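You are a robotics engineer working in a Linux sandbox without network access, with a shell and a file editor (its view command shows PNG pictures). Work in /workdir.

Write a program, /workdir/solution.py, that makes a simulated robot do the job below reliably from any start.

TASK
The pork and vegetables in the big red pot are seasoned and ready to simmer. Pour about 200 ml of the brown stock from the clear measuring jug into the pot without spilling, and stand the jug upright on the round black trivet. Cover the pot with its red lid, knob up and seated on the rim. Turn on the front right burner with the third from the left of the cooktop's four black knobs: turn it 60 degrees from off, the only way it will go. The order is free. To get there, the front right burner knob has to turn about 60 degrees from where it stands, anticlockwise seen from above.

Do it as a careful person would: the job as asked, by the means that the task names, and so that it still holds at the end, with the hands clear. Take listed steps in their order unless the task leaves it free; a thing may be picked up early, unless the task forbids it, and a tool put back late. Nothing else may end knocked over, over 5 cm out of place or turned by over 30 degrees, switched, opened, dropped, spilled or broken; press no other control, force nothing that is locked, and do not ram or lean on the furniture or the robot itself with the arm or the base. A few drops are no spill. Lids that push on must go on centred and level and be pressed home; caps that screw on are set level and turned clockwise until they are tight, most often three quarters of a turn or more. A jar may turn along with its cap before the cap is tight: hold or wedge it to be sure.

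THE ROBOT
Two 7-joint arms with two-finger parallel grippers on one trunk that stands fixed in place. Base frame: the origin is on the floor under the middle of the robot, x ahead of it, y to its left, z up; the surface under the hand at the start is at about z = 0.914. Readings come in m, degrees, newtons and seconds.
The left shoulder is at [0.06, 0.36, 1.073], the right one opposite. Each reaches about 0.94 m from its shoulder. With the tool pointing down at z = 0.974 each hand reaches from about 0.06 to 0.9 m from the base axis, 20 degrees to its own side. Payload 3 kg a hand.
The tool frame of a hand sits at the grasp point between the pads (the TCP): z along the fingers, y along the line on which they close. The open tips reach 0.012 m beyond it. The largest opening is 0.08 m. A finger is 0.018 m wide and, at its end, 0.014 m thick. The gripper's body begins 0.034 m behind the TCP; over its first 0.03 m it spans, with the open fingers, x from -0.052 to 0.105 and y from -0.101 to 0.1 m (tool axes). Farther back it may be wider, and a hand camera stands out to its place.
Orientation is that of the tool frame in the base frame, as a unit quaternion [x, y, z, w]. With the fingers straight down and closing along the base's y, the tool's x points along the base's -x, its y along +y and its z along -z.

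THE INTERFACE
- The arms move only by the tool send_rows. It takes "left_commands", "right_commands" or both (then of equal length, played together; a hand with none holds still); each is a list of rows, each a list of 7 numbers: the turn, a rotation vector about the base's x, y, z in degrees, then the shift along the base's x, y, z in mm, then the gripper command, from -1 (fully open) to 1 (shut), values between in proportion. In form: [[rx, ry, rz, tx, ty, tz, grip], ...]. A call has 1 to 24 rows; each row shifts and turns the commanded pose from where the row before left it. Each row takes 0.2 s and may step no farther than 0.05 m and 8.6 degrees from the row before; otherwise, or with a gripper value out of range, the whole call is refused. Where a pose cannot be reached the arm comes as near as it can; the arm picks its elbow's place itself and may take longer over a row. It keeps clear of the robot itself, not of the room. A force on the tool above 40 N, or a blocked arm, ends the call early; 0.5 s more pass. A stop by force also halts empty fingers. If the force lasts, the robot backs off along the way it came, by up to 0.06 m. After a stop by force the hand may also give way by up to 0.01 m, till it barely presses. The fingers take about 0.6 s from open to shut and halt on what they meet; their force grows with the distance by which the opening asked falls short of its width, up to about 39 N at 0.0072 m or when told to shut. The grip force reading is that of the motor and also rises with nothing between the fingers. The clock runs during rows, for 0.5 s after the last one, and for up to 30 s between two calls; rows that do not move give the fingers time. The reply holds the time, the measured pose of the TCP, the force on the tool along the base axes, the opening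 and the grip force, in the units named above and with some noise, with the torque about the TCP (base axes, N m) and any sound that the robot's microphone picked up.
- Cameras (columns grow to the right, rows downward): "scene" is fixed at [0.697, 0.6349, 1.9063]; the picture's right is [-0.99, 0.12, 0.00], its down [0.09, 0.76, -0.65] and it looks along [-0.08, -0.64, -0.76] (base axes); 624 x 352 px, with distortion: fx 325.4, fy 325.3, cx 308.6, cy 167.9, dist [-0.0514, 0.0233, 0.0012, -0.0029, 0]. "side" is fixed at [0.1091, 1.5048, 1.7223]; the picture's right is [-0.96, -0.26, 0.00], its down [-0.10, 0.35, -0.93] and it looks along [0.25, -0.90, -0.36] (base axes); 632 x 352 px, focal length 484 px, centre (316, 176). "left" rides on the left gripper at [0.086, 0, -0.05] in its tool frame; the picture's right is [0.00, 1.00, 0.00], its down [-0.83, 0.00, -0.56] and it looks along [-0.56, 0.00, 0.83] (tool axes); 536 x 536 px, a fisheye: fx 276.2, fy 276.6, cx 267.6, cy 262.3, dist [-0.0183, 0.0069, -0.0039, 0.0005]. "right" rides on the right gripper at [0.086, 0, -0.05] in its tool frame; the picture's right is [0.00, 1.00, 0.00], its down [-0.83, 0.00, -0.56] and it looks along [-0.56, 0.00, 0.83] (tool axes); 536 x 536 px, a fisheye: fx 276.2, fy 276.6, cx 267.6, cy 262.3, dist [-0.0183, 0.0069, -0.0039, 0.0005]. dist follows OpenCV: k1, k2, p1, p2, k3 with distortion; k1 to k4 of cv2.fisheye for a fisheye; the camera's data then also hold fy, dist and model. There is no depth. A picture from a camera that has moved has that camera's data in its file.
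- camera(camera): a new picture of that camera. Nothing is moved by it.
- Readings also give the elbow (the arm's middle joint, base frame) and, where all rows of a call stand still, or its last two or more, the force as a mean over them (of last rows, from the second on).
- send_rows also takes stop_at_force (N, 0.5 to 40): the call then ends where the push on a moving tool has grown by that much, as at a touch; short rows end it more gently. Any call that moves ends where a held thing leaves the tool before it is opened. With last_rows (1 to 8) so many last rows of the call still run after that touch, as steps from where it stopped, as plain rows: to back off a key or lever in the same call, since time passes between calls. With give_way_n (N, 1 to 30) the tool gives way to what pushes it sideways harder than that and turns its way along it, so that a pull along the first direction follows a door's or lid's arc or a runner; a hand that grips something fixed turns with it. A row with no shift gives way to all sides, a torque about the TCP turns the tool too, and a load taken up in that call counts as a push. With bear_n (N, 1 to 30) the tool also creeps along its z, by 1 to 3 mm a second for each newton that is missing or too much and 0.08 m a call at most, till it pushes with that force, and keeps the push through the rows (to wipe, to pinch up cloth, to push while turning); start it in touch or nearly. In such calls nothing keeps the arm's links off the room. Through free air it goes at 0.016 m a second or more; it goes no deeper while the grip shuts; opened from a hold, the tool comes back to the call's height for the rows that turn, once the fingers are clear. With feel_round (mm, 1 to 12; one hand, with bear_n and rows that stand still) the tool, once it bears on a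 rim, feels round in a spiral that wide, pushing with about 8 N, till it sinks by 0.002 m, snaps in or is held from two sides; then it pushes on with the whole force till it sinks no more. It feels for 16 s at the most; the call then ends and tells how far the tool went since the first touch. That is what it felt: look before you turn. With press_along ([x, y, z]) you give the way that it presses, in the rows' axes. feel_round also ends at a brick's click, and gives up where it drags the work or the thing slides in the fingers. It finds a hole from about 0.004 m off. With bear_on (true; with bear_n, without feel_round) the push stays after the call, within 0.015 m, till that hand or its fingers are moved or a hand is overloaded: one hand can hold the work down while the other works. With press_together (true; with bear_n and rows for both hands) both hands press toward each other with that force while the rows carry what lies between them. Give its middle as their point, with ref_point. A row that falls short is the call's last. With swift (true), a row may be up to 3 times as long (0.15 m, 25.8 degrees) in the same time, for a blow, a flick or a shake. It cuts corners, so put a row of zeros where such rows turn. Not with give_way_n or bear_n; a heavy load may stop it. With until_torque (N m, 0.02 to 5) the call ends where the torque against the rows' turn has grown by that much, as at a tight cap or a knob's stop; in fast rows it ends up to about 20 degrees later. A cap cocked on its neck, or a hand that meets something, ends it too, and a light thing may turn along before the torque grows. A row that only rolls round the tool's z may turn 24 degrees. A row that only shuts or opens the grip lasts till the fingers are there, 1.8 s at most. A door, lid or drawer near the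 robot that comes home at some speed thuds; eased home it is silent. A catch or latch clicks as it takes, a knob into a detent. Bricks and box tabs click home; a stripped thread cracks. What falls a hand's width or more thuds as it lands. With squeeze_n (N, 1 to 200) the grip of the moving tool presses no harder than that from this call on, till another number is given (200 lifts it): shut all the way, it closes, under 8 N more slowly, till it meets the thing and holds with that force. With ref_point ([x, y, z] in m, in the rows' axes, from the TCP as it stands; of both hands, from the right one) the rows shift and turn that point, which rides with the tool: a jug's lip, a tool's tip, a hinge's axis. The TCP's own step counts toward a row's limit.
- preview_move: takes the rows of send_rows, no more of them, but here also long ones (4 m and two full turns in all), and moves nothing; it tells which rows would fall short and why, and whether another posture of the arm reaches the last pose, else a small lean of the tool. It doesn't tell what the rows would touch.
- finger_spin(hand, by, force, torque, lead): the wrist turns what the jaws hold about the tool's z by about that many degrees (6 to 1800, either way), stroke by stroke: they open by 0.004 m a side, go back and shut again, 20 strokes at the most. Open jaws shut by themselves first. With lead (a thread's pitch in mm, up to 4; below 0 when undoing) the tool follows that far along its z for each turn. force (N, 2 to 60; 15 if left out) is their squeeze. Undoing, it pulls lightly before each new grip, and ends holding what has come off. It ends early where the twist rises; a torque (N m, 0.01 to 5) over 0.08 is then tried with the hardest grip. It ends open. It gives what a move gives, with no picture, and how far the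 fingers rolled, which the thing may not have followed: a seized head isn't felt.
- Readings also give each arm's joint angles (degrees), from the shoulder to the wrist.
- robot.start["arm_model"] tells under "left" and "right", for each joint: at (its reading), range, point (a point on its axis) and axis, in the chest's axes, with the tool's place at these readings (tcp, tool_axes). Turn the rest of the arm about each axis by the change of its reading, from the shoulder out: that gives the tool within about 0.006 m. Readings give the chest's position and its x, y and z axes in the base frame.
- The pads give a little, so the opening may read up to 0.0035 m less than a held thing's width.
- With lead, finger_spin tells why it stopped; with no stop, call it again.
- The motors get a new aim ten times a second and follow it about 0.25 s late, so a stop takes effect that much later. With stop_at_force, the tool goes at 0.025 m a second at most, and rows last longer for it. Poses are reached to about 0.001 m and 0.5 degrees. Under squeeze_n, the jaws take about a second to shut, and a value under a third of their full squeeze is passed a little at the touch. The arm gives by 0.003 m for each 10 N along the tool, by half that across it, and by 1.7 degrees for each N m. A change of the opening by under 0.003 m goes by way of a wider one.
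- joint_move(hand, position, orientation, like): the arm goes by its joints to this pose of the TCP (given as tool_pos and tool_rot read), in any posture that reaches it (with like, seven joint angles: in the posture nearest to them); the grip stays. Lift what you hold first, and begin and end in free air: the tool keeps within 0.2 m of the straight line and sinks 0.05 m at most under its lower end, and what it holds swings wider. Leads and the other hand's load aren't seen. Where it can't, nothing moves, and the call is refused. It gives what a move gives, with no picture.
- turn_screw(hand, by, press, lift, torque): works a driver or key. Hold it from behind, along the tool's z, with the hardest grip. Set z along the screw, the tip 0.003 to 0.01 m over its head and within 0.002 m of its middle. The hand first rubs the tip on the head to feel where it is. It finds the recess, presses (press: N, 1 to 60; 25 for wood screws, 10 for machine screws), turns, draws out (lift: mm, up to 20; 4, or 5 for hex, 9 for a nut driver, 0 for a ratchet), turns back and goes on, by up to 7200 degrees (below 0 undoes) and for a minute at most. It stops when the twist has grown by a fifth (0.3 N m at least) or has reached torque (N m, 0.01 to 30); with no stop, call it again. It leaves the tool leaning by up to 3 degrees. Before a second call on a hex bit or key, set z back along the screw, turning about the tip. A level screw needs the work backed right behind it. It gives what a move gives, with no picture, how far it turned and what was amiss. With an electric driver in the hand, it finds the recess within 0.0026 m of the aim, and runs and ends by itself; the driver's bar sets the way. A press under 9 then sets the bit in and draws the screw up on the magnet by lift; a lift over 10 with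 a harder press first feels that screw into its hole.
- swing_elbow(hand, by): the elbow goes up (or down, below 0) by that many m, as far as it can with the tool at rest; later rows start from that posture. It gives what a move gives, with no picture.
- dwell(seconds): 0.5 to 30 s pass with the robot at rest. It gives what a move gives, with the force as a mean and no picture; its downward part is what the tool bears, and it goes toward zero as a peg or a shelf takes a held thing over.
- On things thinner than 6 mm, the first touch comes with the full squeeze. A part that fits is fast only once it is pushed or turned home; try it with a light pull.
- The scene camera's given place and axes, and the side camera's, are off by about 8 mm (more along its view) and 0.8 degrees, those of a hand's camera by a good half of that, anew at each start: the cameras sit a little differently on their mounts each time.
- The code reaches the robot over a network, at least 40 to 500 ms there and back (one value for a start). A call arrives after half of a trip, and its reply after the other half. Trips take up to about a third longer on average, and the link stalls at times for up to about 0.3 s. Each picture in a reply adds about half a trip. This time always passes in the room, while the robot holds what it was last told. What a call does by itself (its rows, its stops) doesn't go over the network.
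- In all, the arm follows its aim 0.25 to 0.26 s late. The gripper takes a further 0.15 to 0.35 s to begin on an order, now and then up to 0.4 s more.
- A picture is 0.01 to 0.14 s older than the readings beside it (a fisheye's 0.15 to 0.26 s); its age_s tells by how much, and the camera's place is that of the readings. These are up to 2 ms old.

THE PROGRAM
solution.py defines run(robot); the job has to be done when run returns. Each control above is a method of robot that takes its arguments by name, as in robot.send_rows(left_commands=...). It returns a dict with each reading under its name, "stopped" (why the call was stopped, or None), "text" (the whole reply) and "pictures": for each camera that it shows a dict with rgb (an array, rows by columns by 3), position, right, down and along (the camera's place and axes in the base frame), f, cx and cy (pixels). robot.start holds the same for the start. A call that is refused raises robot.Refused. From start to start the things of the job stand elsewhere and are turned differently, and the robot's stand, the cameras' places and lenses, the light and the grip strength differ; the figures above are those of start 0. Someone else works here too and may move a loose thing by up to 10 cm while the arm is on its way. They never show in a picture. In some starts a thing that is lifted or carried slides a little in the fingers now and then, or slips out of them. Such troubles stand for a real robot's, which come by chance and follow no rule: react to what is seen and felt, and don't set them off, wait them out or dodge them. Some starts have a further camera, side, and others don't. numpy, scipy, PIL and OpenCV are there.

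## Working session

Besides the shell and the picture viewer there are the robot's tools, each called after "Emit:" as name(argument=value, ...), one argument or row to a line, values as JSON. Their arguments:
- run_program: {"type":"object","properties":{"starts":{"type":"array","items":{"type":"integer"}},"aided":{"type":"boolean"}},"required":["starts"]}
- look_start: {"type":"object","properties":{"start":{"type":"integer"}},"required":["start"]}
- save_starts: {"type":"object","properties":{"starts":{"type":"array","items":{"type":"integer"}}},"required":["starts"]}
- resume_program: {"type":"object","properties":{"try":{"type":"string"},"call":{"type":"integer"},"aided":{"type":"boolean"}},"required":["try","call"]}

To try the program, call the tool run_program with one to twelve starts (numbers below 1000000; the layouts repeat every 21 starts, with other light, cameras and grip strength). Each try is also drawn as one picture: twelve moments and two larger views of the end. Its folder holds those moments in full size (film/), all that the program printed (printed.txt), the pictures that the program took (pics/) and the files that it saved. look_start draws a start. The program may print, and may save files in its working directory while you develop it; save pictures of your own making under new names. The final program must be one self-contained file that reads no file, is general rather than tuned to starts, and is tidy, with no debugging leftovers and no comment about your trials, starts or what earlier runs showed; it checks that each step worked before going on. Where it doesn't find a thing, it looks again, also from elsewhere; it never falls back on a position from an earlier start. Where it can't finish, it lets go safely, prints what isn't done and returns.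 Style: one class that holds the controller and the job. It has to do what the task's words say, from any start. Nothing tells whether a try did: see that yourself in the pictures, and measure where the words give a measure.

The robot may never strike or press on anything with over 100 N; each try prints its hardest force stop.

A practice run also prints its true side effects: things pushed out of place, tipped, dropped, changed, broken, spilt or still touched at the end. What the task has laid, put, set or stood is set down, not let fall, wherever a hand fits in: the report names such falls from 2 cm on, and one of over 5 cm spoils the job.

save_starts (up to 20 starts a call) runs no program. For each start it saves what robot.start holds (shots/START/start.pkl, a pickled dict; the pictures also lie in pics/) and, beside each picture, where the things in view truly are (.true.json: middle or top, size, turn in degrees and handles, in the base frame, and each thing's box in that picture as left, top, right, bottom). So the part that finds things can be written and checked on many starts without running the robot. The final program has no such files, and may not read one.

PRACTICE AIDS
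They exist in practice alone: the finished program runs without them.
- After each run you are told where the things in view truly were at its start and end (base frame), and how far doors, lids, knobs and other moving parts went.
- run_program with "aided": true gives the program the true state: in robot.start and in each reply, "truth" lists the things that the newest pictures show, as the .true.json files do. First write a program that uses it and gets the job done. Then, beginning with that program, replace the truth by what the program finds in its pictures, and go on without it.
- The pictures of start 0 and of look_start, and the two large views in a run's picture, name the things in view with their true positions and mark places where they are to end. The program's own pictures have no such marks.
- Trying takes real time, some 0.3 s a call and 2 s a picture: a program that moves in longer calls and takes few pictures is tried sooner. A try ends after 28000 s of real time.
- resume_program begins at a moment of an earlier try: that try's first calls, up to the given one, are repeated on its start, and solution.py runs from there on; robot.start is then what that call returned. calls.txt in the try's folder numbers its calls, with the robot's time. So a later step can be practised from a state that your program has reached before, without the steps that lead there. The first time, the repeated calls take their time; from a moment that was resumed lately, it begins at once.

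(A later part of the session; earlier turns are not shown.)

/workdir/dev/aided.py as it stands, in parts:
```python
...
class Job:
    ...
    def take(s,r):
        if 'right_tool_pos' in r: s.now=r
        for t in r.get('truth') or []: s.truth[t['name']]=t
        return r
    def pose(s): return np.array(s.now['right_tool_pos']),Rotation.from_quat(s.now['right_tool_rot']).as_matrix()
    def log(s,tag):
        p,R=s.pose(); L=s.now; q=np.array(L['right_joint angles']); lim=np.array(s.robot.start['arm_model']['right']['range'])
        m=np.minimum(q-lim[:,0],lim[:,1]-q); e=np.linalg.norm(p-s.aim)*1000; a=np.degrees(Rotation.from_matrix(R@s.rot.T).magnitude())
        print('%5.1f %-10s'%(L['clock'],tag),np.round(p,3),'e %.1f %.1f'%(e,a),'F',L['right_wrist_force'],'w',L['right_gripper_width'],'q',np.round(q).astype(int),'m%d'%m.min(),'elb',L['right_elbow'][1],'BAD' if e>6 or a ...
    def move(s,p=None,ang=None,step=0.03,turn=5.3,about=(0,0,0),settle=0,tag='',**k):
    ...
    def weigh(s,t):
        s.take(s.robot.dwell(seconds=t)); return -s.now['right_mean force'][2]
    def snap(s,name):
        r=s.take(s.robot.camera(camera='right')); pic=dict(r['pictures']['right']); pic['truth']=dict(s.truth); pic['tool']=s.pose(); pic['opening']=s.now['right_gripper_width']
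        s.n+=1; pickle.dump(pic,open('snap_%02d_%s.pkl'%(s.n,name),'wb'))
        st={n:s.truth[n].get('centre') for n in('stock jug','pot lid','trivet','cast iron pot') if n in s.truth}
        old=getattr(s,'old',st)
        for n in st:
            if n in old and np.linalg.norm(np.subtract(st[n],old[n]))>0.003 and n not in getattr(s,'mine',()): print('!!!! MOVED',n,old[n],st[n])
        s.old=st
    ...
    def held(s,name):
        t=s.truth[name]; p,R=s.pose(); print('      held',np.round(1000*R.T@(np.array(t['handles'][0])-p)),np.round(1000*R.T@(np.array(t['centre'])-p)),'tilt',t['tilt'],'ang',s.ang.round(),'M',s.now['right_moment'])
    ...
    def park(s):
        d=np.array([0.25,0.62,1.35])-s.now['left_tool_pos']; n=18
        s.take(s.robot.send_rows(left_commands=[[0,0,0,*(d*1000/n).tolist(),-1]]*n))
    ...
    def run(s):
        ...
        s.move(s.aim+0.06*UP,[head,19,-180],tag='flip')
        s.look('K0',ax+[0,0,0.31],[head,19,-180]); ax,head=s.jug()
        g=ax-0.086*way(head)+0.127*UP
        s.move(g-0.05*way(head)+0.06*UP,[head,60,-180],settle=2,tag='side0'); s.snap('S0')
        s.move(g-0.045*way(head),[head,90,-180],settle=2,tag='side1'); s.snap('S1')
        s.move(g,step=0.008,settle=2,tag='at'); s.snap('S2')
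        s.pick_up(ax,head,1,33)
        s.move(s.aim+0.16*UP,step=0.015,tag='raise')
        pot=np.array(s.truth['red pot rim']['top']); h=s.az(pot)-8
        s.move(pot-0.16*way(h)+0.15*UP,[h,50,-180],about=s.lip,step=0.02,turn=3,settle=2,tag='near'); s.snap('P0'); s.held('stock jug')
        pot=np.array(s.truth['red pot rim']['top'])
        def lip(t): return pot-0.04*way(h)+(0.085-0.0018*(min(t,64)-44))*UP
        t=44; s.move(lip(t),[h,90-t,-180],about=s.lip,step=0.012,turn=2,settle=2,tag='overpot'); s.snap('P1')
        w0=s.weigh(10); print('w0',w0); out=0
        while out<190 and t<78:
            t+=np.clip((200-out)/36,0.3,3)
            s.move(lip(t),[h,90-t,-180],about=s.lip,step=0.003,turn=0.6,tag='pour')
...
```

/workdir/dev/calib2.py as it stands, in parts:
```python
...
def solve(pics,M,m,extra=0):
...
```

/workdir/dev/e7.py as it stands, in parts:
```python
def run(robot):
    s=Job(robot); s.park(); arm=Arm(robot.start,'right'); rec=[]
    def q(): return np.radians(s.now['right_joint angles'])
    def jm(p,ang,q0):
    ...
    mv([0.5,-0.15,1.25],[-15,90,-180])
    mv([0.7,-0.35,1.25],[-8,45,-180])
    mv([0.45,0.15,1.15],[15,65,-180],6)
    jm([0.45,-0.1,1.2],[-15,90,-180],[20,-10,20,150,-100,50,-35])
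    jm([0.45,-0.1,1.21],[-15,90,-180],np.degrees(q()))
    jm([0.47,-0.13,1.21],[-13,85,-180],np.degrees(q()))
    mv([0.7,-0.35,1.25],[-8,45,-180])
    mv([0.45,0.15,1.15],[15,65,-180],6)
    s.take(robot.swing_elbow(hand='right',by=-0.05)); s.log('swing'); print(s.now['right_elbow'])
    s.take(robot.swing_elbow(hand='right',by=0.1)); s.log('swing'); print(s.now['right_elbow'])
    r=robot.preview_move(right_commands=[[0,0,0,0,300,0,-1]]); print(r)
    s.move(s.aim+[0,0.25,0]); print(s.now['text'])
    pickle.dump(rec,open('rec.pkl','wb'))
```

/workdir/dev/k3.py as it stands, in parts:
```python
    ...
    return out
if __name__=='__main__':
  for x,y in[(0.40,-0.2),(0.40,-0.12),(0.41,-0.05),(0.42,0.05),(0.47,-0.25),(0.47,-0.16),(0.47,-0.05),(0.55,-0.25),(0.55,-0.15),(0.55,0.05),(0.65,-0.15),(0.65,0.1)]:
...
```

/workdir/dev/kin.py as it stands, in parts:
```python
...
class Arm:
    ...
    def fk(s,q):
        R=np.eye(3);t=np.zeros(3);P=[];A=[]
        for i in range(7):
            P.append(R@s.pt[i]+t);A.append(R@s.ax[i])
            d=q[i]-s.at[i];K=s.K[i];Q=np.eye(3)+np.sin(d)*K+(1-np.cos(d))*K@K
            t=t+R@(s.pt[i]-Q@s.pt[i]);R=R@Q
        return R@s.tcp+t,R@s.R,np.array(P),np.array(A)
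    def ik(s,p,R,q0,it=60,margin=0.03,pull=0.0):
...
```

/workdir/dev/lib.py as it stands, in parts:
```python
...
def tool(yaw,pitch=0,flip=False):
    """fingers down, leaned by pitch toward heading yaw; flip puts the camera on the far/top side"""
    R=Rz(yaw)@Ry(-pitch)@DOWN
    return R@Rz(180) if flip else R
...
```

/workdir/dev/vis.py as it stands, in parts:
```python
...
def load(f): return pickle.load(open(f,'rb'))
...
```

```bash
cd /workdir && cat > dev/head.py <<'E'
"""Pour stock into the pot, stand the jug on the trivet, cover the pot and light the burner."""
import cv2
import numpy as np
from scipy.optimize import least_squares
from scipy.spatial.transform import Rotation

UP = np.array([0.0, 0.0, 1.0])
CAMERA = np.array([0.086, 0.0, -0.05])    # the hand camera in the tool frame
COUNTER = 0.914

# Sizes of the things in m. The jug's frame has x toward the spout and z up from its foot.
JUG_LIP = np.array([0.072, 0.0, 0.145])
JUG_TOE = np.array([0.047, 0.0, 0.0])
JUG_GRASP = np.array([-0.086, 0.0, 0.127])
TRIVET_TOP = COUNTER + 0.018
POT_RIM = COUNTER + 0.140
LID_GRASP = 0.063


def way(heading):
    """Level unit vector at a heading in degrees."""
    return np.array([np.cos(np.radians(heading)), np.sin(np.radians(heading)), 0.0])


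def wrap(angle):
    return (angle + 180) % 360 - 180


def tipped(heading, tilt=0.0):
    """Axes of a thing that faces a heading and is tipped forward by tilt."""
    return Rotation.from_euler('ZY', [heading, tilt], degrees=True).as_matrix()


def hand(heading, lean=0.0, roll=180.0):
    """Tool axes: fingers down, leaned toward a heading; roll 180 puts the camera on that side."""
    return Rotation.from_euler('ZYZ', [heading, 180 - lean, roll], degrees=True).as_matrix()


def turn_of(matrix):
    return Rotation.from_matrix(matrix).as_rotvec()


def turned(vector):
    return cv2.Rodrigues(np.asarray(vector, float))[0]


class Cook:
    """Controller of the right arm and its camera, and the job done with them."""

    def __init__(self, robot):
        self.robot = robot
        self.now = robot.start
        self.jaws = -1.0
        self.mount = np.zeros(6)
        model = robot.start['arm_model']['right']
        chest = np.array(robot.start['chest position'])
        self.home = np.radians(model['at'])
        self.limits = np.radians(model['range'])
        self.pivots = np.array(model['point']) + chest
        self.axes = np.array(model['axis']) / np.linalg.norm(model['axis'], axis=1)[:, None]
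        self.tool = np.array(model['tcp']) + chest, Rotation.from_matrix(np.array(model['tool_axes']).T).as_matrix()

E
cat > dev/motion.py <<'E'
    # ------------------------------------------------------------------ kinematics

    def forward(self, joints):
        """Tool position and axes, the joints' places and the Jacobian at these joint angles."""
        rot, shift = np.eye(3), np.zeros(3)
        places, axes = np.empty((7, 3)), np.empty((7, 3))
        for i in range(7):
            places[i], axes[i] = rot @ self.pivots[i] + shift, rot @ self.axes[i]
            rot = rot @ turned(self.axes[i] * (joints[i] - self.home[i]))
            shift = places[i] - rot @ self.pivots[i]
        tip = rot @ self.tool[0] + shift
        return tip, rot @ self.tool[1], places, np.vstack([np.cross(axes, tip - places).T, 0.3 * axes.T])

    def follow(self, joints, poses):
        """Joint angles after the poses, and the least clearance on the way (about degrees; below 0 is bad)."""
        least = np.inf
        for pos, rot in poses:
            for _ in range(8):
                tip, axes, places, jac = self.forward(joints)
                miss = np.r_[pos - tip, 0.3 * turn_of(rot @ axes.T)]
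                if np.linalg.norm(miss) < 0.001:
                    break
                joints = joints + jac.T @ np.linalg.solve(jac @ jac.T + 4e-4 * np.eye(6), miss)
            else:
                return joints, min(least, -100.0)
            shoulder, elbow, wrist = places[0], places[3], places[4]
            links = np.linspace(elbow, wrist, 4)[:, :2]
            least = min(least,
                        np.degrees(np.minimum(joints - self.limits[:, 0], self.limits[:, 1] - joints).min()),
                        500 * (elbow[1] - shoulder[1] + 0.04),           # the wall is close on the right
                        300 * (elbow[2] - shoulder[2] - 0.05),
                        500 * (wrist[2] - COUNTER - 0.13),
                        300 * (np.linalg.norm(links - [-0.03, 0.0], axis=1).min() - 0.15),
                        300 * (np.linalg.norm(links - shoulder[:2] * [1, -1], axis=1).min() - 0.17))
        return joints, least

    def best_posture(self, poses):
        """The clearance of the poses from the best elbow place, and the postures that lead there."""
        start = np.radians(self.now['right_joint angles'])
        best, route = self.follow(start, poses)[1], []
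        if best > 14:
            return best, route
        pose = self.forward(start)[:2]
        floor = min(self.follow(start, [pose])[1], 6) - 1
        for sign in (1, -1):
            joints, steps, along = start, [], None
            while len(steps) < 12:
                free = np.linalg.svd(self.forward(joints)[3])[2][-1]
                along = free * (sign * np.sign(free[2]) if along is None else np.sign(free @ along))
                joints, clear = self.follow(joints + 0.3 * along, [pose])
                if clear < floor:
                    break
                steps.append(joints)
                score = min(self.follow(joints, poses)[1], 22) - 1 - 0.5 * len(steps)
                if score > best:
                    best, route = score, list(steps)
        return best, route

    # ------------------------------------------------------------------ motion

    def pose(self):
        return np.array(self.now['right_tool_pos']), Rotation.from_quat(self.now['right_tool_rot']).as_matrix()

    def bearing(self, point):
        """Heading from the right shoulder to a point."""
        return np.degrees(np.arctan2(point[1] - self.pivots[0][1], point[0] - self.pivots[0][0]))

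    @staticmethod
    def line(start, end, about, shares):
        """Tool poses between two poses, such that the tool's point about goes straight."""
        swing = turn_of(end[1] @ start[1].T)
        first, last = start[0] + start[1] @ about, end[0] + end[1] @ about
        rots = [turned(swing * share) @ start[1] for share in shares]
        return [(first + share * (last - first) - rot @ about, rot) for share, rot in zip(shares, rots)]

    def make_room(self, poses):
        """Swings the elbow, with the tool at rest, to where it can follow the poses."""
        pos, quat = self.now['right_tool_pos'], self.now['right_tool_rot']
        for joints in self.best_posture(poses)[1]:
            try:
                self.now = self.robot.joint_move(hand='right', position=list(pos), orientation=list(quat),
                                                 like=np.degrees(joints).tolist())
            except self.robot.Refused:
                return

    def move(self, pos, rot=None, about=(0, 0, 0), step=0.03, turn=5.0, rest=0, free=True, **limits):
        """Brings the tool's point about to pos, easing in and out. Returns False where a touch ends it."""
        about = np.array(about, float)
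        start = self.pose()
        rot = start[1] if rot is None else rot
        end = np.asarray(pos) - rot @ about, rot
        path = self.line(start, end, about, np.linspace(0, 1, 11))
        length = 10 * max(np.linalg.norm(a[0] - b[0]) for a, b in zip(path, path[1:]))
        count = max(2.0, length / step, np.degrees(np.linalg.norm(turn_of(rot @ start[1].T))) / turn)
        calls = int(np.ceil(count / (24 - rest)))
        count = int(np.ceil(count / calls))
        for left in range(calls, 0, -1):
            if free:
                self.make_room(self.line(self.pose(), end, about, np.linspace(0, 1 / left, 9)[1:]))
            path = self.line(self.pose(), end, about, (0.5 - 0.5 * np.cos(np.linspace(0, np.pi, count + 1))) / left)
            rows = [[*np.degrees(turn_of(b[1] @ a[1].T)), *1000 * (b[0] - a[0]), self.jaws]
                    for a, b in zip(path, path[1:])]
            rows += [[0, 0, 0, 0, 0, 0, self.jaws]] * (rest if left == 1 else 0)
            self.now = self.robot.send_rows(right_commands=np.array(rows).tolist(), **limits)
            if self.now['stopped']:
                if 'stop_at_force' in limits:
                    return False
                raise RuntimeError(self.now['stopped'])
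            if np.linalg.norm(self.pose()[0] - path[-1][0]) > 0.015:
                raise RuntimeError('the arm does not reach %s' % np.round(path[-1][0], 2))
        return True

    def shift(self, by, **how):
        return self.move(self.pose()[0] + by, **how)

    def grip(self, width, squeeze=200):
        """Sets the opening and returns the one that results."""
        self.jaws = 1 - 2 * width / 0.08
        self.now = self.robot.send_rows(right_commands=[[0, 0, 0, 0, 0, 0, self.jaws]] * 4, squeeze_n=squeeze)
        return self.now['right_gripper_width']

    def weigh(self, seconds):
        self.now = self.robot.dwell(seconds=seconds)
        return -self.now['right_mean force'][2]

    def park_left(self):
        step = (np.array([0.25, 0.62, 1.35]) - self.now['left_tool_pos']) / 16
        self.now = self.robot.send_rows(left_commands=[[0, 0, 0, *(1000 * step).tolist(), -1]] * 16)

E
cat > dev/collect.py <<'E'
    # ---- dev: aided job that collects pictures
    def T(self,n): return self.truth[n]
    def jug_true(self):
        t=self.T('stock jug'); ax=np.array(t['centre'])-0.0145*way(t['yaw']); ax[2]=t['foot_top_z'][0]; return ax,wrap(t['yaw']+180)
    def view(self,name,cam,rot):
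        self.move(cam,rot,about=CAMERA,rest=1); self.snap(name)
    def roll_to(self,pos,rot,about=(0,0,0),**how):
        about=np.array(about,float); start=self.pose(); rel=turn_of(rot@start[1].T)
        if np.linalg.norm(rel)>2.0:
            best=None
            for sw in(rel,rel*(1-2*np.pi/np.linalg.norm(rel))):
                mid=turned(sw/2)@start[1]; mid=((start[0]+start[1]@about+pos)/2-mid@about,mid); sh=np.linspace(0,1,7)[1:]
                sc=self.follow(np.radians(self.now['right_joint angles']),self.line(start,mid,about,sh)+self.line(mid,(pos-rot@about,rot),about,sh))[0][6]
                sc=abs(sc-self.limits[6].mean())
                if best is None or sc<best[0]: best=sc,mid
            self.move(*best[1])
        self.move(pos,rot,about=about,**how)
    def carry(self,point,target,rot,**how):
        p,R=self.held; return self.move(target,rot@R.T,about=p+R@point,**how)
    def job(self):
        self.park_left()
        self.view('A',[0.47,-0.27,1.33],hand(0,-10,0)); self.view('B',[0.50,-0.16,1.31],hand(0,0,-90))
        self.view('C',[0.45,0.08,1.28],hand(15,40)); self.view('D',[0.55,-0.15,1.32],hand(-5,45))
        ax,head=self.jug_true(); h=self.bearing(ax)-45
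        self.view('J0',ax+[0,0,0.33],hand(h,22)); ax,head=self.jug_true()
        self.view('J1',ax+0.11*way(h-60)+0.30*UP,hand(h,10)); self.view('J2',ax+0.11*way(h+60)+0.30*UP,hand(h,10)); self.view('J3',ax-0.11*way(h)+0.30*UP,hand(h,42))
        ax,head=self.jug_true(); goal=self.bearing(ax)-65; self.grip(0.07)
        if abs(wrap(head-goal))>20:
            head=goal+wrap(head-goal); roll=0 if head>goal else 180
            for i in range(3):
                g=ax+tipped(head)@JUG_GRASP
                self.roll_to(g+0.11*UP,hand(head,0,roll)); self.move(g+0.045*UP,rest=1); self.snap('T0'); a2,h2=self.jug_true()
                if np.linalg.norm(a2-ax)<0.004: break
                ax,head=a2,head+wrap(h2-head); self.shift(0.07*UP)
            self.move(g,step=0.01,rest=1,free=False); self.snap('T1'); self.grip(0); self.mine='stock jug'
            p,R=self.pose(); self.held=R.T@(ax-p),R.T@tipped(head)
            for hh in np.linspace(head,goal,3)[1:]: self.carry(np.zeros(3),ax,tipped(hh),step=0.01,turn=5,free=False); self.show_held()
            self.grip(0.07); self.shift(0.09*UP); a2,h2=self.jug_true(); print('   spun: off',np.round(1000*(a2-ax)),round(wrap(h2-goal)))
            ax,head=a2,h2; self.roll_to(ax+0.33*UP,hand(head,22),about=CAMERA,rest=1); self.snap('K0'); self.mine=None
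        for i in range(3):
            ax,head=self.jug_true(); g=ax+tipped(head)@JUG_GRASP
            self.move(g-0.06*way(head)+0.07*UP,hand(head,65),rest=1); self.snap('S0')
            if np.linalg.norm(self.jug_true()[0]-ax)>0.004: continue
            self.move(g-0.04*way(head),hand(head,90),rest=1); self.snap('S1')
            if np.linalg.norm(self.jug_true()[0]-ax)<0.004: break
        self.move(g,hand(head,90),step=0.01,rest=1,free=False); self.snap('S2'); self.grip(0); self.mine='stock jug'; self.snap('S3')
        p,R=self.pose(); self.held=R.T@(ax-p),R.T@tipped(head); toe=ax+tipped(head)@JUG_TOE
        self.carry(JUG_TOE,toe,tipped(head,33),step=0.008,turn=2.5,free=False); self.show_held()
        self.carry(JUG_TOE,toe+0.02*UP,tipped(head,33),step=0.008,free=False); print('weight',self.weigh(1)); self.show_held(); self.snap('U0')
        self.carry(JUG_TOE,toe+0.18*UP,tipped(head,33),step=0.018); self.show_held()
        pot=np.array(self.T('red pot rim')['top']); h=self.bearing(pot)-12
        self.carry(JUG_LIP,pot-0.17*way(h)+0.15*UP,tipped(h,38),step=0.02,turn=3,rest=1); self.snap('P0'); self.show_held()
        pot=np.array(self.T('red pot rim')['top'])
        lip=lambda t: pot-0.04*way(h)+(0.085-0.0016*(min(t,64)-44))*UP
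        self.carry(JUG_LIP,lip(44),tipped(h,44),step=0.014,turn=2,rest=1); self.snap('P1'); self.show_held()
        self.pour(lip,h)
        self.carry(JUG_LIP,pot-0.20*way(h)+0.16*UP,tipped(h,30),step=0.018,turn=3); self.show_held()
        tr=np.array(self.T('trivet')['centre']); tr[2]=TRIVET_TOP; h=self.bearing(tr)-40
        self.carry(JUG_TOE,tr+[0,-0.15,0.15],tipped(h-8,28),step=0.024,turn=3,rest=1); self.snap('V0'); self.show_held()
        for i in range(3):
            tr=np.array(self.T('trivet')['centre']); tr[2]=TRIVET_TOP; toe=tr+tipped(h)@JUG_TOE
            self.carry(JUG_TOE,toe+0.05*UP,tipped(h,22),step=0.018,turn=3,rest=1); self.snap('V1'); self.show_held()
            if np.linalg.norm(tr[:2]-self.T('trivet')['centre'][:2])<0.004: break
        self.carry(JUG_TOE,toe+0.015*UP,tipped(h,22),step=0.01,free=False)
        self.carry(JUG_TOE,toe-0.008*UP,tipped(h,22),step=0.003,free=False,stop_at_force=2.5); self.show_held()
        p,R=self.pose(); toe2=p+R@(self.held[0]+self.held[1]@JUG_TOE); print('   landed',np.round(1000*(toe2-toe),1))
        self.carry(JUG_TOE,toe2,tipped(h),step=0.005,turn=2,free=False,stop_at_force=10); self.show_held()
        self.grip(0.07); self.shift(-0.04*way(h),step=0.012,rest=1,free=False); self.snap('V2'); print('   jug off',np.round(1000*(self.jug_true()[0]-tr)))
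        self.shift(0.08*UP); self.view('V3',tr+0.33*UP-0.05*way(h),hand(h,35)); self.mine=None
        self.grip(0.08)
        pot=np.array(self.T('red pot rim')['top']); h=self.bearing(pot)-5
        self.view('Q0',pot-0.12*way(h)+0.25*UP,hand(h,50))
        lid=np.array(self.T('pot lid')['handles'][0]); R=hand(self.bearing(lid)-52,55); z=R[:,2]
        self.view('L0',lid+[-0.02,0.03,0.27],hand(self.bearing(lid)-45,38))
        for i in range(3):
            lid=np.array(self.T('pot lid')['handles'][0]); self.move(lid-0.05*z+0.01*UP,R,rest=1); self.snap('L1')
            if np.linalg.norm(lid-self.T('pot lid')['handles'][0])<0.003: break
        self.move(lid,R,step=0.01,rest=1,free=False); self.snap('L2'); self.grip(0); self.mine='pot lid'
        self.shift([0,0.006,0.02],step=0.006,free=False); print('weight',self.weigh(0.5)); self.show_lid()
        self.shift([0,0.03,0.17],step=0.02); self.show_lid()
        pot=np.array(self.T('red pot rim')['top']); h=self.bearing(pot)-5; R=hand(h,55)
        self.move(pot-0.22*way(h)+0.12*UP,R,step=0.022,turn=3,rest=1); self.snap('M0'); self.show_lid()
        pot=np.array(self.T('red pot rim')['top'])
        self.move(pot-0.09*way(h)+0.088*UP,R,step=0.018,rest=1); self.snap('M1'); self.show_lid()
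        pot=np.array(self.T('red pot rim')['top'])
        self.move(pot+0.072*UP,R,step=0.015,rest=1); self.snap('M2'); self.show_lid()
        off=np.array(self.T('red pot rim')['top'])-self.T('pot lid')['centre']; off[2]=0; self.shift(off,free=False); self.show_lid()
        self.shift(-0.022*UP,step=0.003,stop_at_force=14,free=False); self.show_lid()
        self.grip(0.08); self.shift(-0.08*R[:,2],rest=1,free=False); self.snap('M3'); print('   lid',self.T('pot lid')['centre'],self.T('pot lid')['foot_top_z'],pot); self.mine=None
        kn=np.array(self.T('front right burner knob')['centre']); self.grip(0.035)
        self.view('N0',kn+[-0.06,0.12,0.29],hand(0,35))
        self.roll_to(kn+[-0.035,0.035,0.20],hand(-45,-15,0),about=CAMERA,rest=1); self.snap('N1')
        g=np.r_[kn[:2],0.941]; R=hand(-45,15,0)
        self.move(g-0.04*R[:,2],R,rest=1); self.snap('N2')
        self.move(g,R,step=0.005,stop_at_force=5,free=False); self.grip(0,20)
        self.move(self.pose()[0],hand(15,15,0),turn=4,rest=1,free=False); self.grip(0.035)
        self.shift(-0.04*self.pose()[1][:,2],rest=1,free=False); self.snap('N3')
        self.shift([-0.03,0.03,0.08]); self.view('N4',kn+[-0.035,0.035,0.20],hand(-45,-15,0))
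        self.move([0.5,-0.2,1.25],hand(0,0,0))
    def pour(self,lip,h):
        if not POUR:
            if FAKE: self.carry(JUG_LIP,lip(66),tipped(h,66),free=False); self.carry(JUG_LIP,lip(44),tipped(h,44),free=False)
            return
        self.make_room([])
        self.carry(JUG_LIP,lip(50),tipped(h,50),step=0.01,turn=1.5,free=False); w0=self.weigh(8); print('w0',w0)
        for t in POUR:
            self.carry(JUG_LIP,lip(t),tipped(h,t),step=0.01,turn=2,rest=10,free=False); self.show_held()
            self.carry(JUG_LIP,lip(50),tipped(h,50),step=0.01,turn=3,free=False); self.weigh(0.5); print('tilt',t,'out',(w0-self.weigh(8))/0.00981)
    def show_held(self):
        t=self.T('stock jug'); p,R=self.pose(); hp,hR=self.held; J=R@hR
        print('      jug in hand: centre %s handle %s tilt %s (meant %.0f) w %.4f'%(np.round(1000*(J.T@(t['centre']-p-R@hp))),np.round(1000*(J.T@(t['handles'][0]-p-R@hp))),t['tilt'],np.degrees(np.arccos(min(1,J[2,2]))),self.now['right_gripper_width']))
    def show_lid(self):
        t=self.T('pot lid'); p,R=self.pose(); print('      lid in hand',np.round(1000*(t['handles'][0]-p),1),np.round(1000*(t['centre']-p),1),t['tilt'],t['foot_top_z'],'w',self.now['right_gripper_width'])
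    mine=None; count=0
    def snap(self,name):
        r=self.robot.camera(camera='right')
        if FAKE: return
        pic=dict(r['pictures']['right']); pic['truth']=dict(self.truth); pic['seen']=[t['name'] for t in r['truth']]; pic['tool']=self.pose(); pic['opening']=self.now['right_gripper_width']; pic['held']=getattr(self,'held',None)
        self.count+=1; pickle.dump(pic,open('snap_%02d_%s.pkl'%(self.count,name),'wb'))
    @property
    def truth(self): return self.robot.truth

E
cat > dev/spy.py <<'E'

import pickle, time as _time
class Spy:
    """dev only: logs every call"""
    def __init__(s,robot):
        s.r=robot; s.start=robot.start; s.Refused=robot.Refused; s.truth={}; s.t0=_time.time(); s.cook=None; s.note(robot.start); s.lim=np.array(robot.start['arm_model']['right']['range'])
    def note(s,r):
        for t in r.get('truth') or []:
            o=s.truth.get(t['name']); k='centre' if 'centre' in t else 'top'
            if o and np.linalg.norm(np.subtract(o[k],t[k]))>0.004 and t['name'] in('stock jug','pot lid','trivet','cast iron pot') and getattr(s.cook,'mine',None)!=t['name']: print('!!!! MOVED',t['name'],o[k],o.get('yaw'),t[k],t.get('yaw'))
            s.truth[t['name']]=t
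    def __getattr__(s,name):
        def call(**k):
            r=getattr(s.r,name)(**k); s.note(r)
            if 'right_tool_pos' in r:
                q=np.array(r['right_joint angles']); m=np.minimum(q-s.lim[:,0],s.lim[:,1]-q).min()
                print('%5.1f %4.0f %-4s'%(r['clock'],_time.time()-s.t0,name[:4]),np.round(r['right_tool_pos'],4),'F',r['right_wrist_force'],'w',r['right_gripper_width'],'q',np.round(q).astype(int),'m%d'%m,'elb %.3f'%r['right_elbow'][1],'BAD' if m<4 or r['right_elbow'][1]<-0.40 else '',r['stopped'] or '',r.get('sound','') or '',flush=True)
                for key in r:
                    if 'short' in key or 'note' in key or 'heard' in key: print('     ',key,r[key])
            elif name=='camera': print('      snap',getattr(s.cook,'count',0)+1)
            return r
        return call
E
cat > dev/fake.py <<'E'
import sys,pickle,json,glob,io,contextlib,numpy as np,copy
from scipy.spatial.transform import Rotation
sys.path.insert(0,'dev')
from kin import Arm
class Fake:
    class Refused(Exception): pass
    def __init__(s,n,jit=0,seed=0):
        s.start=pickle.load(open(f'shots/{n}/start.pkl','rb')); s.arm=Arm(s.start,'right'); s.q=np.radians(s.start['right_joint angles']); s.p,s.R=s.arm.fk(s.q)[:2]; s.t=0; s.w=0.08
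        s.truth={}
        for f in glob.glob(f'shots/{n}/pics/*.true.json'):
            for t in json.load(open(f))['things']: s.truth[t['name']]=t
        rng=np.random.default_rng(seed)
        if jit:
            pot=s.truth['red pot rim']['top']
            for k in('stock jug','pot lid','trivet'):
                t=s.truth[k]; a=rng.uniform(0,6.3); d=np.array([np.cos(a),np.sin(a),0])*jit; c=t['centre']+d
                c[0]=np.clip(c[0],pot[0]-0.45,pot[0]-0.29); c[1]=max(c[1],pot[1]-0.054); d=c-t['centre']; t['centre']=list(c)
                if 'handles' in t: t['handles']=[list(t['handles'][0]+d)]
            s.truth['stock jug']['yaw']=rng.uniform(-180,180)
        s.start['truth']=list(s.truth.values()); s.worst=dict(m=99,elb=0,err=0,post=9,left=9,hand=9); s.swiv=0; s.hook=None
    def reply(s):
        p,R,P,A=s.arm.fk(s.q)
        if s.hook: s.hook(p,R)
        return {'clock':s.t,'right_tool_pos':list(p),'right_tool_rot':list(Rotation.from_matrix(R).as_quat()),'right_joint angles':list(np.degrees(s.q)),'right_elbow':list(P[3]),'right_wrist_force':[0,0,0],'right_mean force':[0,0,0],'right_gripper_width':s.w,'stopped':None,'left_tool_pos':[0,0,0],'truth':list(s.truth.values())}
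    def check(s,e):
        p,R,P,A=s.arm.fk(s.q); w=s.worst; L=np.linspace(P[3],P[4],5)[:,:2]
        w['m']=min(w['m'],np.degrees(np.minimum(s.q-s.arm.lim[:,0],s.arm.lim[:,1]-s.q).min())); w['elb']=min(w['elb'],P[3][1]); w['err']=max(w['err'],e)
        w['post']=min(w['post'],np.linalg.norm(L,axis=1).min()); w['left']=min(w['left'],np.linalg.norm(L-[0.06,0.36],axis=1).min())
        C=np.array([[x,y,z] for x in(-0.052,0.052) for y in(-0.1,0.1) for z in(-0.034,-0.1)]+[[0.105,y,-0.05] for y in(-0.03,0.03)])@R.T+p
        w['hand']=min(w['hand'],min(C[:,1].min(),P[4][1]-0.08)-(s.truth['red pot rim']['top'][1]-0.19))
    def send_rows(s,right_commands=None,left_commands=None,**k):
        rows=right_commands or []; assert len(rows)<=24
        for r in rows:
            assert np.linalg.norm(r[:3])<=8.6 and np.linalg.norm(r[3:6])<=50,r
            s.p=s.p+np.array(r[3:6])/1000; s.R=Rotation.from_rotvec(r[:3],degrees=True).as_matrix()@s.R; s.q,e=s.arm.ik(s.p,s.R,s.q,margin=0,it=15); s.check(e); s.w=(1-r[6])*0.04
        s.t+=0.2*len(rows)+0.8; return s.reply()
    def joint_move(s,hand,position,orientation,like):
        s.p=np.array(position); s.R=Rotation.from_quat(orientation).as_matrix(); s.q,e=s.arm.ik(s.p,s.R,np.radians(like)); s.check(e); s.t+=1.4; s.swiv+=1; return s.reply()
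    def dwell(s,seconds): s.t+=seconds+0.7; return s.reply()
    def camera(s,camera): s.t+=0.3; return {'truth':list(s.truth.values())}
if __name__=='__main__':
    src=''.join(open(f'dev/{n}.py').read() for n in('head','motion','collect','spy')); G={'FAKE':True,'POUR':()}; exec(src,G)
    jit=float(sys.argv[1])
    for n in map(int,sys.argv[2:]) if len(sys.argv)>2 else range(21):
        f=Fake(n,jit,n); spy=G['Spy'](f); c=G['Cook'](spy); spy.cook=c; buf=io.StringIO(); err=''
        def hook(p,R):
            if c.mine=='stock jug' and getattr(c,'held',None) is not None and f.w<0.01:
                J=R@c.held[1]; o=p+R@c.held[0]; t=dict(f.truth['stock jug']); t['centre']=list(o+J@[-0.0145,0,0.072]); t['yaw']=np.degrees(np.arctan2(J[1,0],J[0,0]))+180; f.truth['stock jug']=t
            if c.mine=='pot lid' and f.w<0.01:
                t=dict(f.truth['pot lid']); t['centre']=list(p-[0,0,0.029]); f.truth['pot lid']=t
        f.hook=hook
        with contextlib.redirect_stdout(buf):
            try: c.job()
            except RuntimeError as e: err=str(e)
        print(n,'t %.0f swiv %d'%(f.t,f.swiv),{k:round(float(v),3) for k,v in f.worst.items()},err)
        if len(sys.argv)==3: print(buf.getvalue())
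E
time python dev/fake.py 0
```

```text
0 t 212 swiv 11 {'m': 22.687, 'elb': -0.373, 'err': 0.0, 'post': 0.202, 'left': 0.296, 'hand': 0.014} 
1 t 239 swiv 29 {'m': 6.638, 'elb': -0.383, 'err': 0.0, 'post': 0.125, 'left': 0.215, 'hand': 0.061} 
2 t 230 swiv 28 {'m': 18.208, 'elb': -0.374, 'err': 0.0, 'post': 0.143, 'left': 0.282, 'hand': 0.081} 
3 t 245 swiv 33 {'m': 16.084, 'elb': -0.38, 'err': 0.0, 'post': 0.14, 'left': 0.298, 'hand': 0.091} 
4 t 223 swiv 21 {'m': 11.199, 'elb': -0.372, 'err': 0.046, 'post': 0.179, 'left': 0.279, 'hand': 0.071} 
5 t 215 swiv 13 {'m': 22.645, 'elb': -0.373, 'err': 0.0, 'post': 0.222, 'left': 0.312, 'hand': 0.091} 
6 t 250 swiv 38 {'m': -11.389, 'elb': -0.568, 'err': 0.0, 'post': 0.092, 'left': 0.239, 'hand': 0.048} 
7 t 238 swiv 36 {'m': 6.041, 'elb': -0.377, 'err': 0.0, 'post': 0.096, 'left': 0.314, 'hand': 0.091} 
8 t 260 swiv 47 {'m': 0.0, 'elb': -0.541, 'err': 0.0, 'post': 0.151, 'left': 0.307, 'hand': 0.091} 
9 t 251 swiv 40 {'m': -9.272, 'elb': -0.485, 'err': 0.0, 'post': 0.163, 'left': 0.35, 'hand': 0.083} 
10 t 218 swiv 12 {'m': 18.094, 'elb': -0.374, 'err': 0.0, 'post': 0.187, 'left': 0.267, 'hand': 0.05} 
11 t 208 swiv 9 {'m': 13.316, 'elb': -0.375, 'err': 0.035, 'post': 0.215, 'left': 0.351, 'hand': 0.091} 
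12 t 231 swiv 32 {'m': 6.599, 'elb': -0.374, 'err': 0.0, 'post': 0.135, 'left': 0.286, 'hand': 0.075} 
13 t 222 swiv 17 {'m': 3.696, 'elb': -0.365, 'err': 0.0, 'post': 0.17, 'left': 0.279, 'hand': 0.062} 
14 t 224 swiv 20 {'m': 20.739, 'elb': -0.372, 'err': 0.005, 'post': 0.159, 'left': 0.305, 'hand': 0.072} 
15 t 180 swiv 9 {'m': 11.511, 'elb': -0.367, 'err': 0.046, 'post': 0.234, 'left': 0.279, 'hand': 0.072} 
16 t 222 swiv 17 {'m': 22.433, 'elb': -0.373, 'err': 0.0, 'post': 0.152, 'left': 0.246, 'hand': 0.091} 
17 t 231 swiv 27 {'m': 6.591, 'elb': -0.385, 'err': 0.0, 'post': 0.119, 'left': 0.312, 'hand': 0.075} 
18 t 236 swiv 29 {'m': 8.721, 'elb': -0.418, 'err': 0.0, 'post': 0.173, 'left': 0.342, 'hand': 0.085} 
19 t 238 swiv 30 {'m': 0.0, 'elb': -0.369, 'err': 0.059, 'post': 0.094, 'left': 0.36, 'hand': 0.068} 
20 t 242 swiv 32 {'m': 21.577, 'elb': -0.377, 'err': 0.0, 'post': 0.133, 'left': 0.309, 'hand': 0.062} 
real	0m26.761s
user	0m26.465s
sys	0m0.176s
```

```bash
cd /workdir && sed -i "s/elif name=='camera': print('      snap',getattr(s.cook,'count',0)+1)/pass/" dev/spy.py && sed -i "s/        r=self.robot.camera(camera='right')/        r=self.robot.camera(camera='right'); print('      snap',name)/" dev/collect.py && python dev/fake.py 0 6 | grep -v 'in hand' | sed 's/F \[0, 0, 0\] w [0-9.]*//' | cut -c1-110 | head -150
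```

```text
6 t 250 swiv 38 {'m': -11.389, 'elb': -0.568, 'err': 0.0, 'post': 0.092, 'left': 0.239, 'hand': 0.048} 
  0.8    0 send [ 0.5404 -0.4049  1.2914]  q [ -4 -12  -2 100   0  92  -5] m74 elb -0.363   
  2.8    0 send [ 0.546  -0.27    1.2658]  q [  2  -4   7  93   2 101  10] m77 elb -0.347   
      snap A
  7.9    0 send [ 0.5   -0.074  1.26 ]  q [ 15  -6  17  97   2  88 -58] m76 elb -0.325   
      snap B
 13.8    0 send [0.4174 0.0713 1.1864]  q [  30  -17   23  130  -30   37 -122] m44 elb -0.340   
      snap C
 16.9    0 send [ 0.5246 -0.1478  1.2238]  q [  18  -28    9  138  -34   35 -125] m36 elb -0.371   
      snap D
 18.6    0 join [ 0.5246 -0.1478  1.2238]  q [   8  -29   18  138  -26   32 -131] m35 elb -0.346   
 20.0    0 join [ 0.5246 -0.1478  1.2238]  q [  -2  -31   27  139  -17   31 -137] m34 elb -0.320   
 22.4    0 send [ 0.3618 -0.0383  1.1655]  q [  15  -35   32  138    2   57 -132] m35 elb -0.350   
      snap J0
 24.5    0 send [ 0.3956 -0.1358  1.1498]  q [  15  -35   18  141    5   64 -147] m33 elb -0.366   
      snap J1
 27.2    0 send [0.4081 0.0542 1.1498]  q [  14   -9   36  117   -3   65 -125] m57 elb -0.309   
      snap J2
 29.9    0 send [ 0.2826 -0.033   1.1193]  q [  23  -49   42  155   -9   45 -111] m18 elb -0.388   
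      snap J3
 31.8    0 send [ 0.2826 -0.033   1.1193]  q [  23  -49   42  155   -9   45 -111] m18 elb -0.388   
 36.4    0 send [ 0.3949 -0.0458  1.1351]  q [-24 -41  65 127   6  72 -45] m47 elb -0.218   
 37.8    0 join [ 0.3949 -0.0458  1.1351]  q [-17 -32  61 127  -3  72 -38] m47 elb -0.253   
 39.2    0 join [ 0.3949 -0.0457  1.1352]  q [ -7 -25  54 126 -10  73 -31] m47 elb -0.282   
 43.8    0 send [ 0.5072 -0.0587  1.151 ]  q [-31  -9  61 111   8  73  39] m62 elb -0.293   
 45.4    0 send [ 0.5072 -0.0586  1.086 ]  q [-31  -5  64 119   5  63  41] m55 elb -0.302   
      snap T0
 47.7    0 send [ 0.5071 -0.0586  1.041 ]  q [-31   1  65 123  -1  57  46] m51 elb -0.316   
      snap T1
 49.6    0 send [ 0.5071 -0.0586  1.041 ]  q [-31   1  65 123  -1  57  46] m51 elb -0.316   
 53.8    0 send [0.4486 0.0398 1.041 ]  q [-30  17  80 118 -19  60 -13] m55 elb -0.342   
 58.0    0 send [ 0.3441 -0.0076  1.0411]  q [-54  41 113 136 -40  68 -74] m37 elb -0.464 BAD  
 59.6    0 send [ 0.3441 -0.0076  1.0411]  q [-54  41 113 136 -40  68 -74] m37 elb -0.464 BAD  
 61.0    0 join [ 0.3442 -0.0076  1.0411]  q [-62  32 117 137 -32  63 -80] m36 elb -0.445 BAD  
 62.4    0 join [ 0.3442 -0.0076  1.0411]  q [-70  25 125 138 -24  59 -86] m35 elb -0.425 BAD  
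 63.8    0 join [ 0.3442 -0.0076  1.0411]  q [-81  21 134 138 -18  57 -91] m30 elb -0.408 BAD  
 65.2    0 join [ 0.3442 -0.0076  1.041 ]  q [-92  18 144 139 -12  56 -96] m19 elb -0.393   
 66.6    0 join [ 0.3441 -0.0076  1.041 ]  q [-103   16  155  139   -8   56  -99] m8 elb -0.381   
 68.2    0 send [ 0.3441 -0.0076  1.1311]  q [-103   20  157  130   -8   70  -98] m6 elb -0.406 BAD  
   spun: off [-0. -0.  0.] 0
 70.2    0 send [ 0.3669 -0.0176  1.1654]  q [-105   22  164  129  -29   72  -87] m0 elb -0.408 BAD  
      snap K0
 73.3    0 send [0.2891 0.0166 1.1111]  q [-81  11 164 136 -62  91 -51] m0 elb -0.342 BAD  
      snap S0
 75.8    1 send [0.3074 0.0085 1.041 ]  q [-80  -7 164 138 -74  99 -35] m0 elb -0.242 BAD  
      snap S1
 78.1    1 send [ 0.344  -0.0076  1.0409]  q [-82  -5 161 140 -78  96 -35] m2 elb -0.251 BAD  
      snap S2
 80.0    1 send [ 0.344  -0.0076  1.0409]  q [-82  -5 161 140 -78  96 -35] m2 elb -0.251 BAD  
      snap S3
 83.9    1 send [ 0.427  -0.0441  1.0929]  q [-90  16 150 139 -72  72 -60] m14 elb -0.378   
 85.3    1 send [ 0.4269 -0.0441  1.1129]  q [-90  18 150 138 -71  74 -62] m13 elb -0.388   
 87.0    1 dwel [ 0.4269 -0.0441  1.1129]  q [-90  18 150 138 -71  74 -62] m13 elb -0.388   
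weight 0
      snap U0
 89.9    1 send [ 0.4269 -0.0441  1.2729]  q [-89  24 155 123 -67  87 -79] m8 elb -0.421 BAD  
 91.3    1 join [ 0.4269 -0.0441  1.2729]  q [-102   23  165  124  -63   83  -80] m-1 elb -0.411 BAD  
 92.7    1 join [ 0.4269 -0.0441  1.2729]  q [-115   22  175  124  -60   79  -82] m-11 elb -0.400 BAD  
 96.5    1 send [ 0.5502 -0.2902  1.287 ]  q [-109   50  140  134  -76   62 -113] m24 elb -0.568 BAD  
      snap P0
 98.2    1 join [ 0.5502 -0.2903  1.287 ]  q [-119   44  145  134  -70   54 -115] m19 elb -0.533 BAD  
 99.6    1 join [ 0.5502 -0.2903  1.287 ]  q [-130   40  151  135  -63   47 -118] m13 elb -0.497 BAD  
101.0    1 join [ 0.5502 -0.2902  1.287 ]  q [-142   37  158  136  -56   41 -122] m5 elb -0.462 BAD  
102.4    1 join [ 0.5502 -0.2902  1.287 ]  q [-153   35  166  137  -48   36 -127] m-2 elb -0.429 BAD  
103.8    1 join [ 0.5502 -0.2902  1.287 ]  q [-164   34  175  138  -40   32 -132] m-10 elb -0.398 BAD  
107.0    1 send [ 0.687  -0.3175  1.2358]  q [-144    9  150  120  -36   28 -139] m13 elb -0.382   
      snap P1
109.1    1 send [ 0.7316 -0.3264  1.244 ]  q [-143   -8  144   92   -1   58 -165] m19 elb -0.332   
110.9    1 send [ 0.687  -0.3175  1.2358]  q [-142   10  147  120  -37   28 -138] m16 elb -0.385   
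112.3    1 join [ 0.687  -0.3175  1.2358]  q [-154    9  159  120  -33   27 -140] m5 elb -0.374   
115.3    1 send [ 0.5109 -0.2824  1.2774]  q [-147   44  164  145  -67   37 -111] m0 elb -0.466 BAD  
120.3    1 send [0.4379 0.1741 1.2565]  q [-101    1  164  109  -68   50  -90] m0 elb -0.293 BAD  
      snap V0
122.0    1 join [0.4379 0.1741 1.2565]  q [-89   1 152 109 -68  50 -90] m12 elb -0.293   
123.4    1 join [0.4379 0.1741 1.2565]  q [-76   1 140 109 -69  50 -90] m24 elb -0.294   
124.8    1 join [0.438  0.1741 1.2565]  q [-64   2 128 109 -69  51 -90] m36 elb -0.295   
126.2    1 join [0.438  0.1741 1.2565]  q [-52   3 116 108 -70  51 -90] m47 elb -0.297   
127.6    1 join [0.4381 0.1742 1.2565]  q [-39   4 105 108 -72  53 -89] m59 elb -0.300   
129.0    1 join [0.438  0.1742 1.2565]  q [-31   9  99 108 -76  57 -88] m65 elb -0.309   
132.2    1 send [0.4675 0.325  1.1495]  q [  24   41   59   87 -109   65  -81] m55 elb -0.200   
      snap V1
134.1    1 send [0.4676 0.3252 1.1146]  q [  24   42   58   88 -111   65  -78] m52 elb -0.195   
136.5    1 send [0.4676 0.3252 1.0915]  q [  25   44   57   89 -113   65  -76] m50 elb -0.192   
   landed [ 0.  0. -8.]
140.3    1 send [0.4132 0.3076 1.0509]  q [  32   41   49  103 -133   82  -53] m30 elb -0.175   
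141.9    1 send [0.4132 0.3076 1.0509]  q [  32   41   49  103 -133   82  -53] m30 elb -0.175   
143.7    1 send [0.3752 0.2952 1.0509]  q [  33   38   51  109 -131   85  -52] m33 elb -0.179   
      snap V2
   jug off [  0.   0. -18.]
145.4    1 send [0.3751 0.2953 1.1309]  q [  29   30   55  107 -125   80  -57] m38 elb -0.204   
148.8    1 send [0.4076 0.3057 1.1716]  q [  21   42   71   78  -73   76 -103] m57 elb -0.204   
      snap V3
150.7    1 send [0.4076 0.3057 1.1716]  q [  21   42   71   78  -73   76 -103] m57 elb -0.204   
152.1    1 join [0.4076 0.3056 1.1716]  q [  26   35   60   79  -64   71 -105] m63 elb -0.202   
155.5    1 send [ 0.5596 -0.0159  1.188 ]  q [ -21  -15   54  125  -17   27 -137] m48 elb -0.284   
159.1    1 send [ 0.7134 -0.3398  1.206 ]  q [ -28   -4   29  123  -13   11 -162] m43 elb -0.350   
      snap Q0
162.4    1 send [ 0.4416 -0.2674  1.1546]  q [ -18  -52   37  153   -2   48 -125] m21 elb -0.250   
      snap L0
164.1    1 join [ 0.4417 -0.2674  1.1546]  q [  -9  -48   30  153  -12   49 -117] m21 elb -0.288   
165.5    1 join [ 0.4417 -0.2674  1.1546]  q [  -1  -44   23  152  -21   51 -110] m21 elb -0.327   
166.9    1 join [ 0.4417 -0.2674  1.1546]  q [   9  -42   14  152  -30   54 -104] m22 elb -0.365   
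168.9    1 send [ 0.4619 -0.2911  1.0157]  q [-14 -29  37 160 -62  39 -61] m13 elb -0.289   
      snap L1
171.4    1 send [ 0.49   -0.321   0.9771]  q [-24 -18  41 157 -78  37 -49] m17 elb -0.295   
      snap L2
173.3    1 send [ 0.49   -0.321   0.9771]  q [-24 -18  41 157 -78  37 -49] m17 elb -0.295   
174.9    1 send [ 0.49   -0.315   0.9969]  q [-22 -22  39 157 -73  37 -55] m17 elb -0.291   
176.1    1 dwel [ 0.49   -0.315   0.9969]  q [-22 -22  39 157 -73  37 -55] m17 elb -0.291   
weight 0
178.7    1 send [ 0.49   -0.285   1.1669]  q [ -7 -37  28 148 -45  49 -88] m26 elb -0.304   
182.7    1 send [ 0.6306 -0.3336  1.174 ]  q [  -3  -14   -1  139  -52    0 -128] m33 elb -0.362   
      snap M0
184.4    1 join [ 0.6306 -0.3336  1.174 ]  q [ -12  -14    8  140  -43   -1 -135] m31 elb -0.349   
185.8    1 join [ 0.6307 -0.3336  1.174 ]  q [ -18  -15   15  142  -32   -2 -144] m30 elb -0.338   
187.2    1 join [ 0.6306 -0.3336  1.174 ]  q [ -22  -16   21  143  -20   -3 -154] m29 elb -0.329   
188.6    1 join [ 0.6307 -0.3335  1.174 ]  q [ -25  -16   26  143   -8   -3 -164] m29 elb -0.320   
190.0    1 join [ 0.6306 -0.3336  1.174 ]  q [ -28  -17   31  143    5   -3 -174] m29 elb -0.312   
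191.4    1 join [ 0.6306 -0.3336  1.174 ]  q [ -31  -17   36  143   17   -3 -185] m24 elb -0.304   
194.0    1 send [ 0.7602 -0.3432  1.142 ]  q [-141  -12  142  120    3   -4 -174] m22 elb -0.319   
      snap M1
195.7    1 join [ 0.7602 -0.3432  1.142 ]  q [-137  -13  139  120   16   -4 -185] m23 elb -0.311   
197.1    1 join [ 0.7602 -0.3432  1.142 ]  q [-133  -14  137  119   28   -3 -196] m13 elb -0.301   
199.5    1 send [ 0.8499 -0.35    1.126 ]  q [-152  -29  152   98   34    3 -199] m10 elb -0.293   
      snap M2
201.0    1 send [ 0.8499 -0.35    1.126 ]  q [-152  -29  152   98   34    3 -199] m10 elb -0.293   
203.4    1 send [ 0.8501 -0.35    1.104 ]  q [-155  -30  156   98   35    0 -201] m8 elb -0.296   
205.0    1 send [ 0.8501 -0.35    1.104 ]  q [-155  -30  156   98   35    0 -201] m8 elb -0.296   
206.6    1 send [ 0.7847 -0.3451  1.1499]  q [-138  -17  141  113   29    0 -196] m12 elb -0.297   
      snap M3
   lid [np.float64(0.8500871276322797), np.float64(-0.34999634288274795), np.float64(1.0750221053724913)] [0.9
208.5    1 send [ 0.7847 -0.3451  1.1499]  q [-138  -17  141  113   29    0 -196] m12 elb -0.297   
211.7    1 send [ 0.5672 -0.108   1.1247]  q [ -42  -31   68  134   24   28 -168] m40 elb -0.213   
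      snap N0
213.4    1 join [ 0.5672 -0.108   1.1247]  q [ -37  -25   63  135   13   26 -159] m39 elb -0.240   
214.8    1 join [ 0.5672 -0.1079  1.1247]  q [ -30  -21   57  135    2   25 -152] m39 elb -0.265   
216.2    1 join [ 0.5672 -0.1079  1.1247]  q [ -22  -17   49  135   -8   26 -145] m39 elb -0.287   
221.6    1 send [ 0.6626 -0.1062  1.0911]  q [-103  -44  113   81   12   83  -51] m51 elb -0.141   
227.2    1 send [ 0.6836 -0.2426  1.0545]  q [-121  -45  107   87   50   94   27] m42 elb -0.195   
      snap N1
229.9    1 send [ 0.6617 -0.2207  0.9796]  q [-94 -56  98 113  52  58  29] m43 elb -0.100   
      snap N2
232.8    1 send [ 0.669 -0.228  0.941]  q [-98 -57 102 113  55  55  27] m41 elb -0.098   
234.4    1 send [ 0.669 -0.228  0.941]  q [-98 -57 102 113  55  55  27] m41 elb -0.098   
238.6    1 send [ 0.669 -0.228  0.941]  q [-104  -39  113  118   57   43  -40] m51 elb -0.161   
240.2    1 send [ 0.669 -0.228  0.941]  q [-104  -39  113  118   57   43  -40] m51 elb -0.161   
241.6    1 send [ 0.659  -0.2307  0.9796]  q [-99 -36 106 119  53  45 -37] m54 elb -0.171   
      snap N3
243.5    1 send [ 0.629  -0.2007  1.0596]  q [-81 -32  89 121  44  52 -28] m53 elb -0.181   
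247.3    1 send [ 0.6836 -0.2426  1.0544]  q [-121  -45  107   87   50   94   27] m42 elb -0.195   
```

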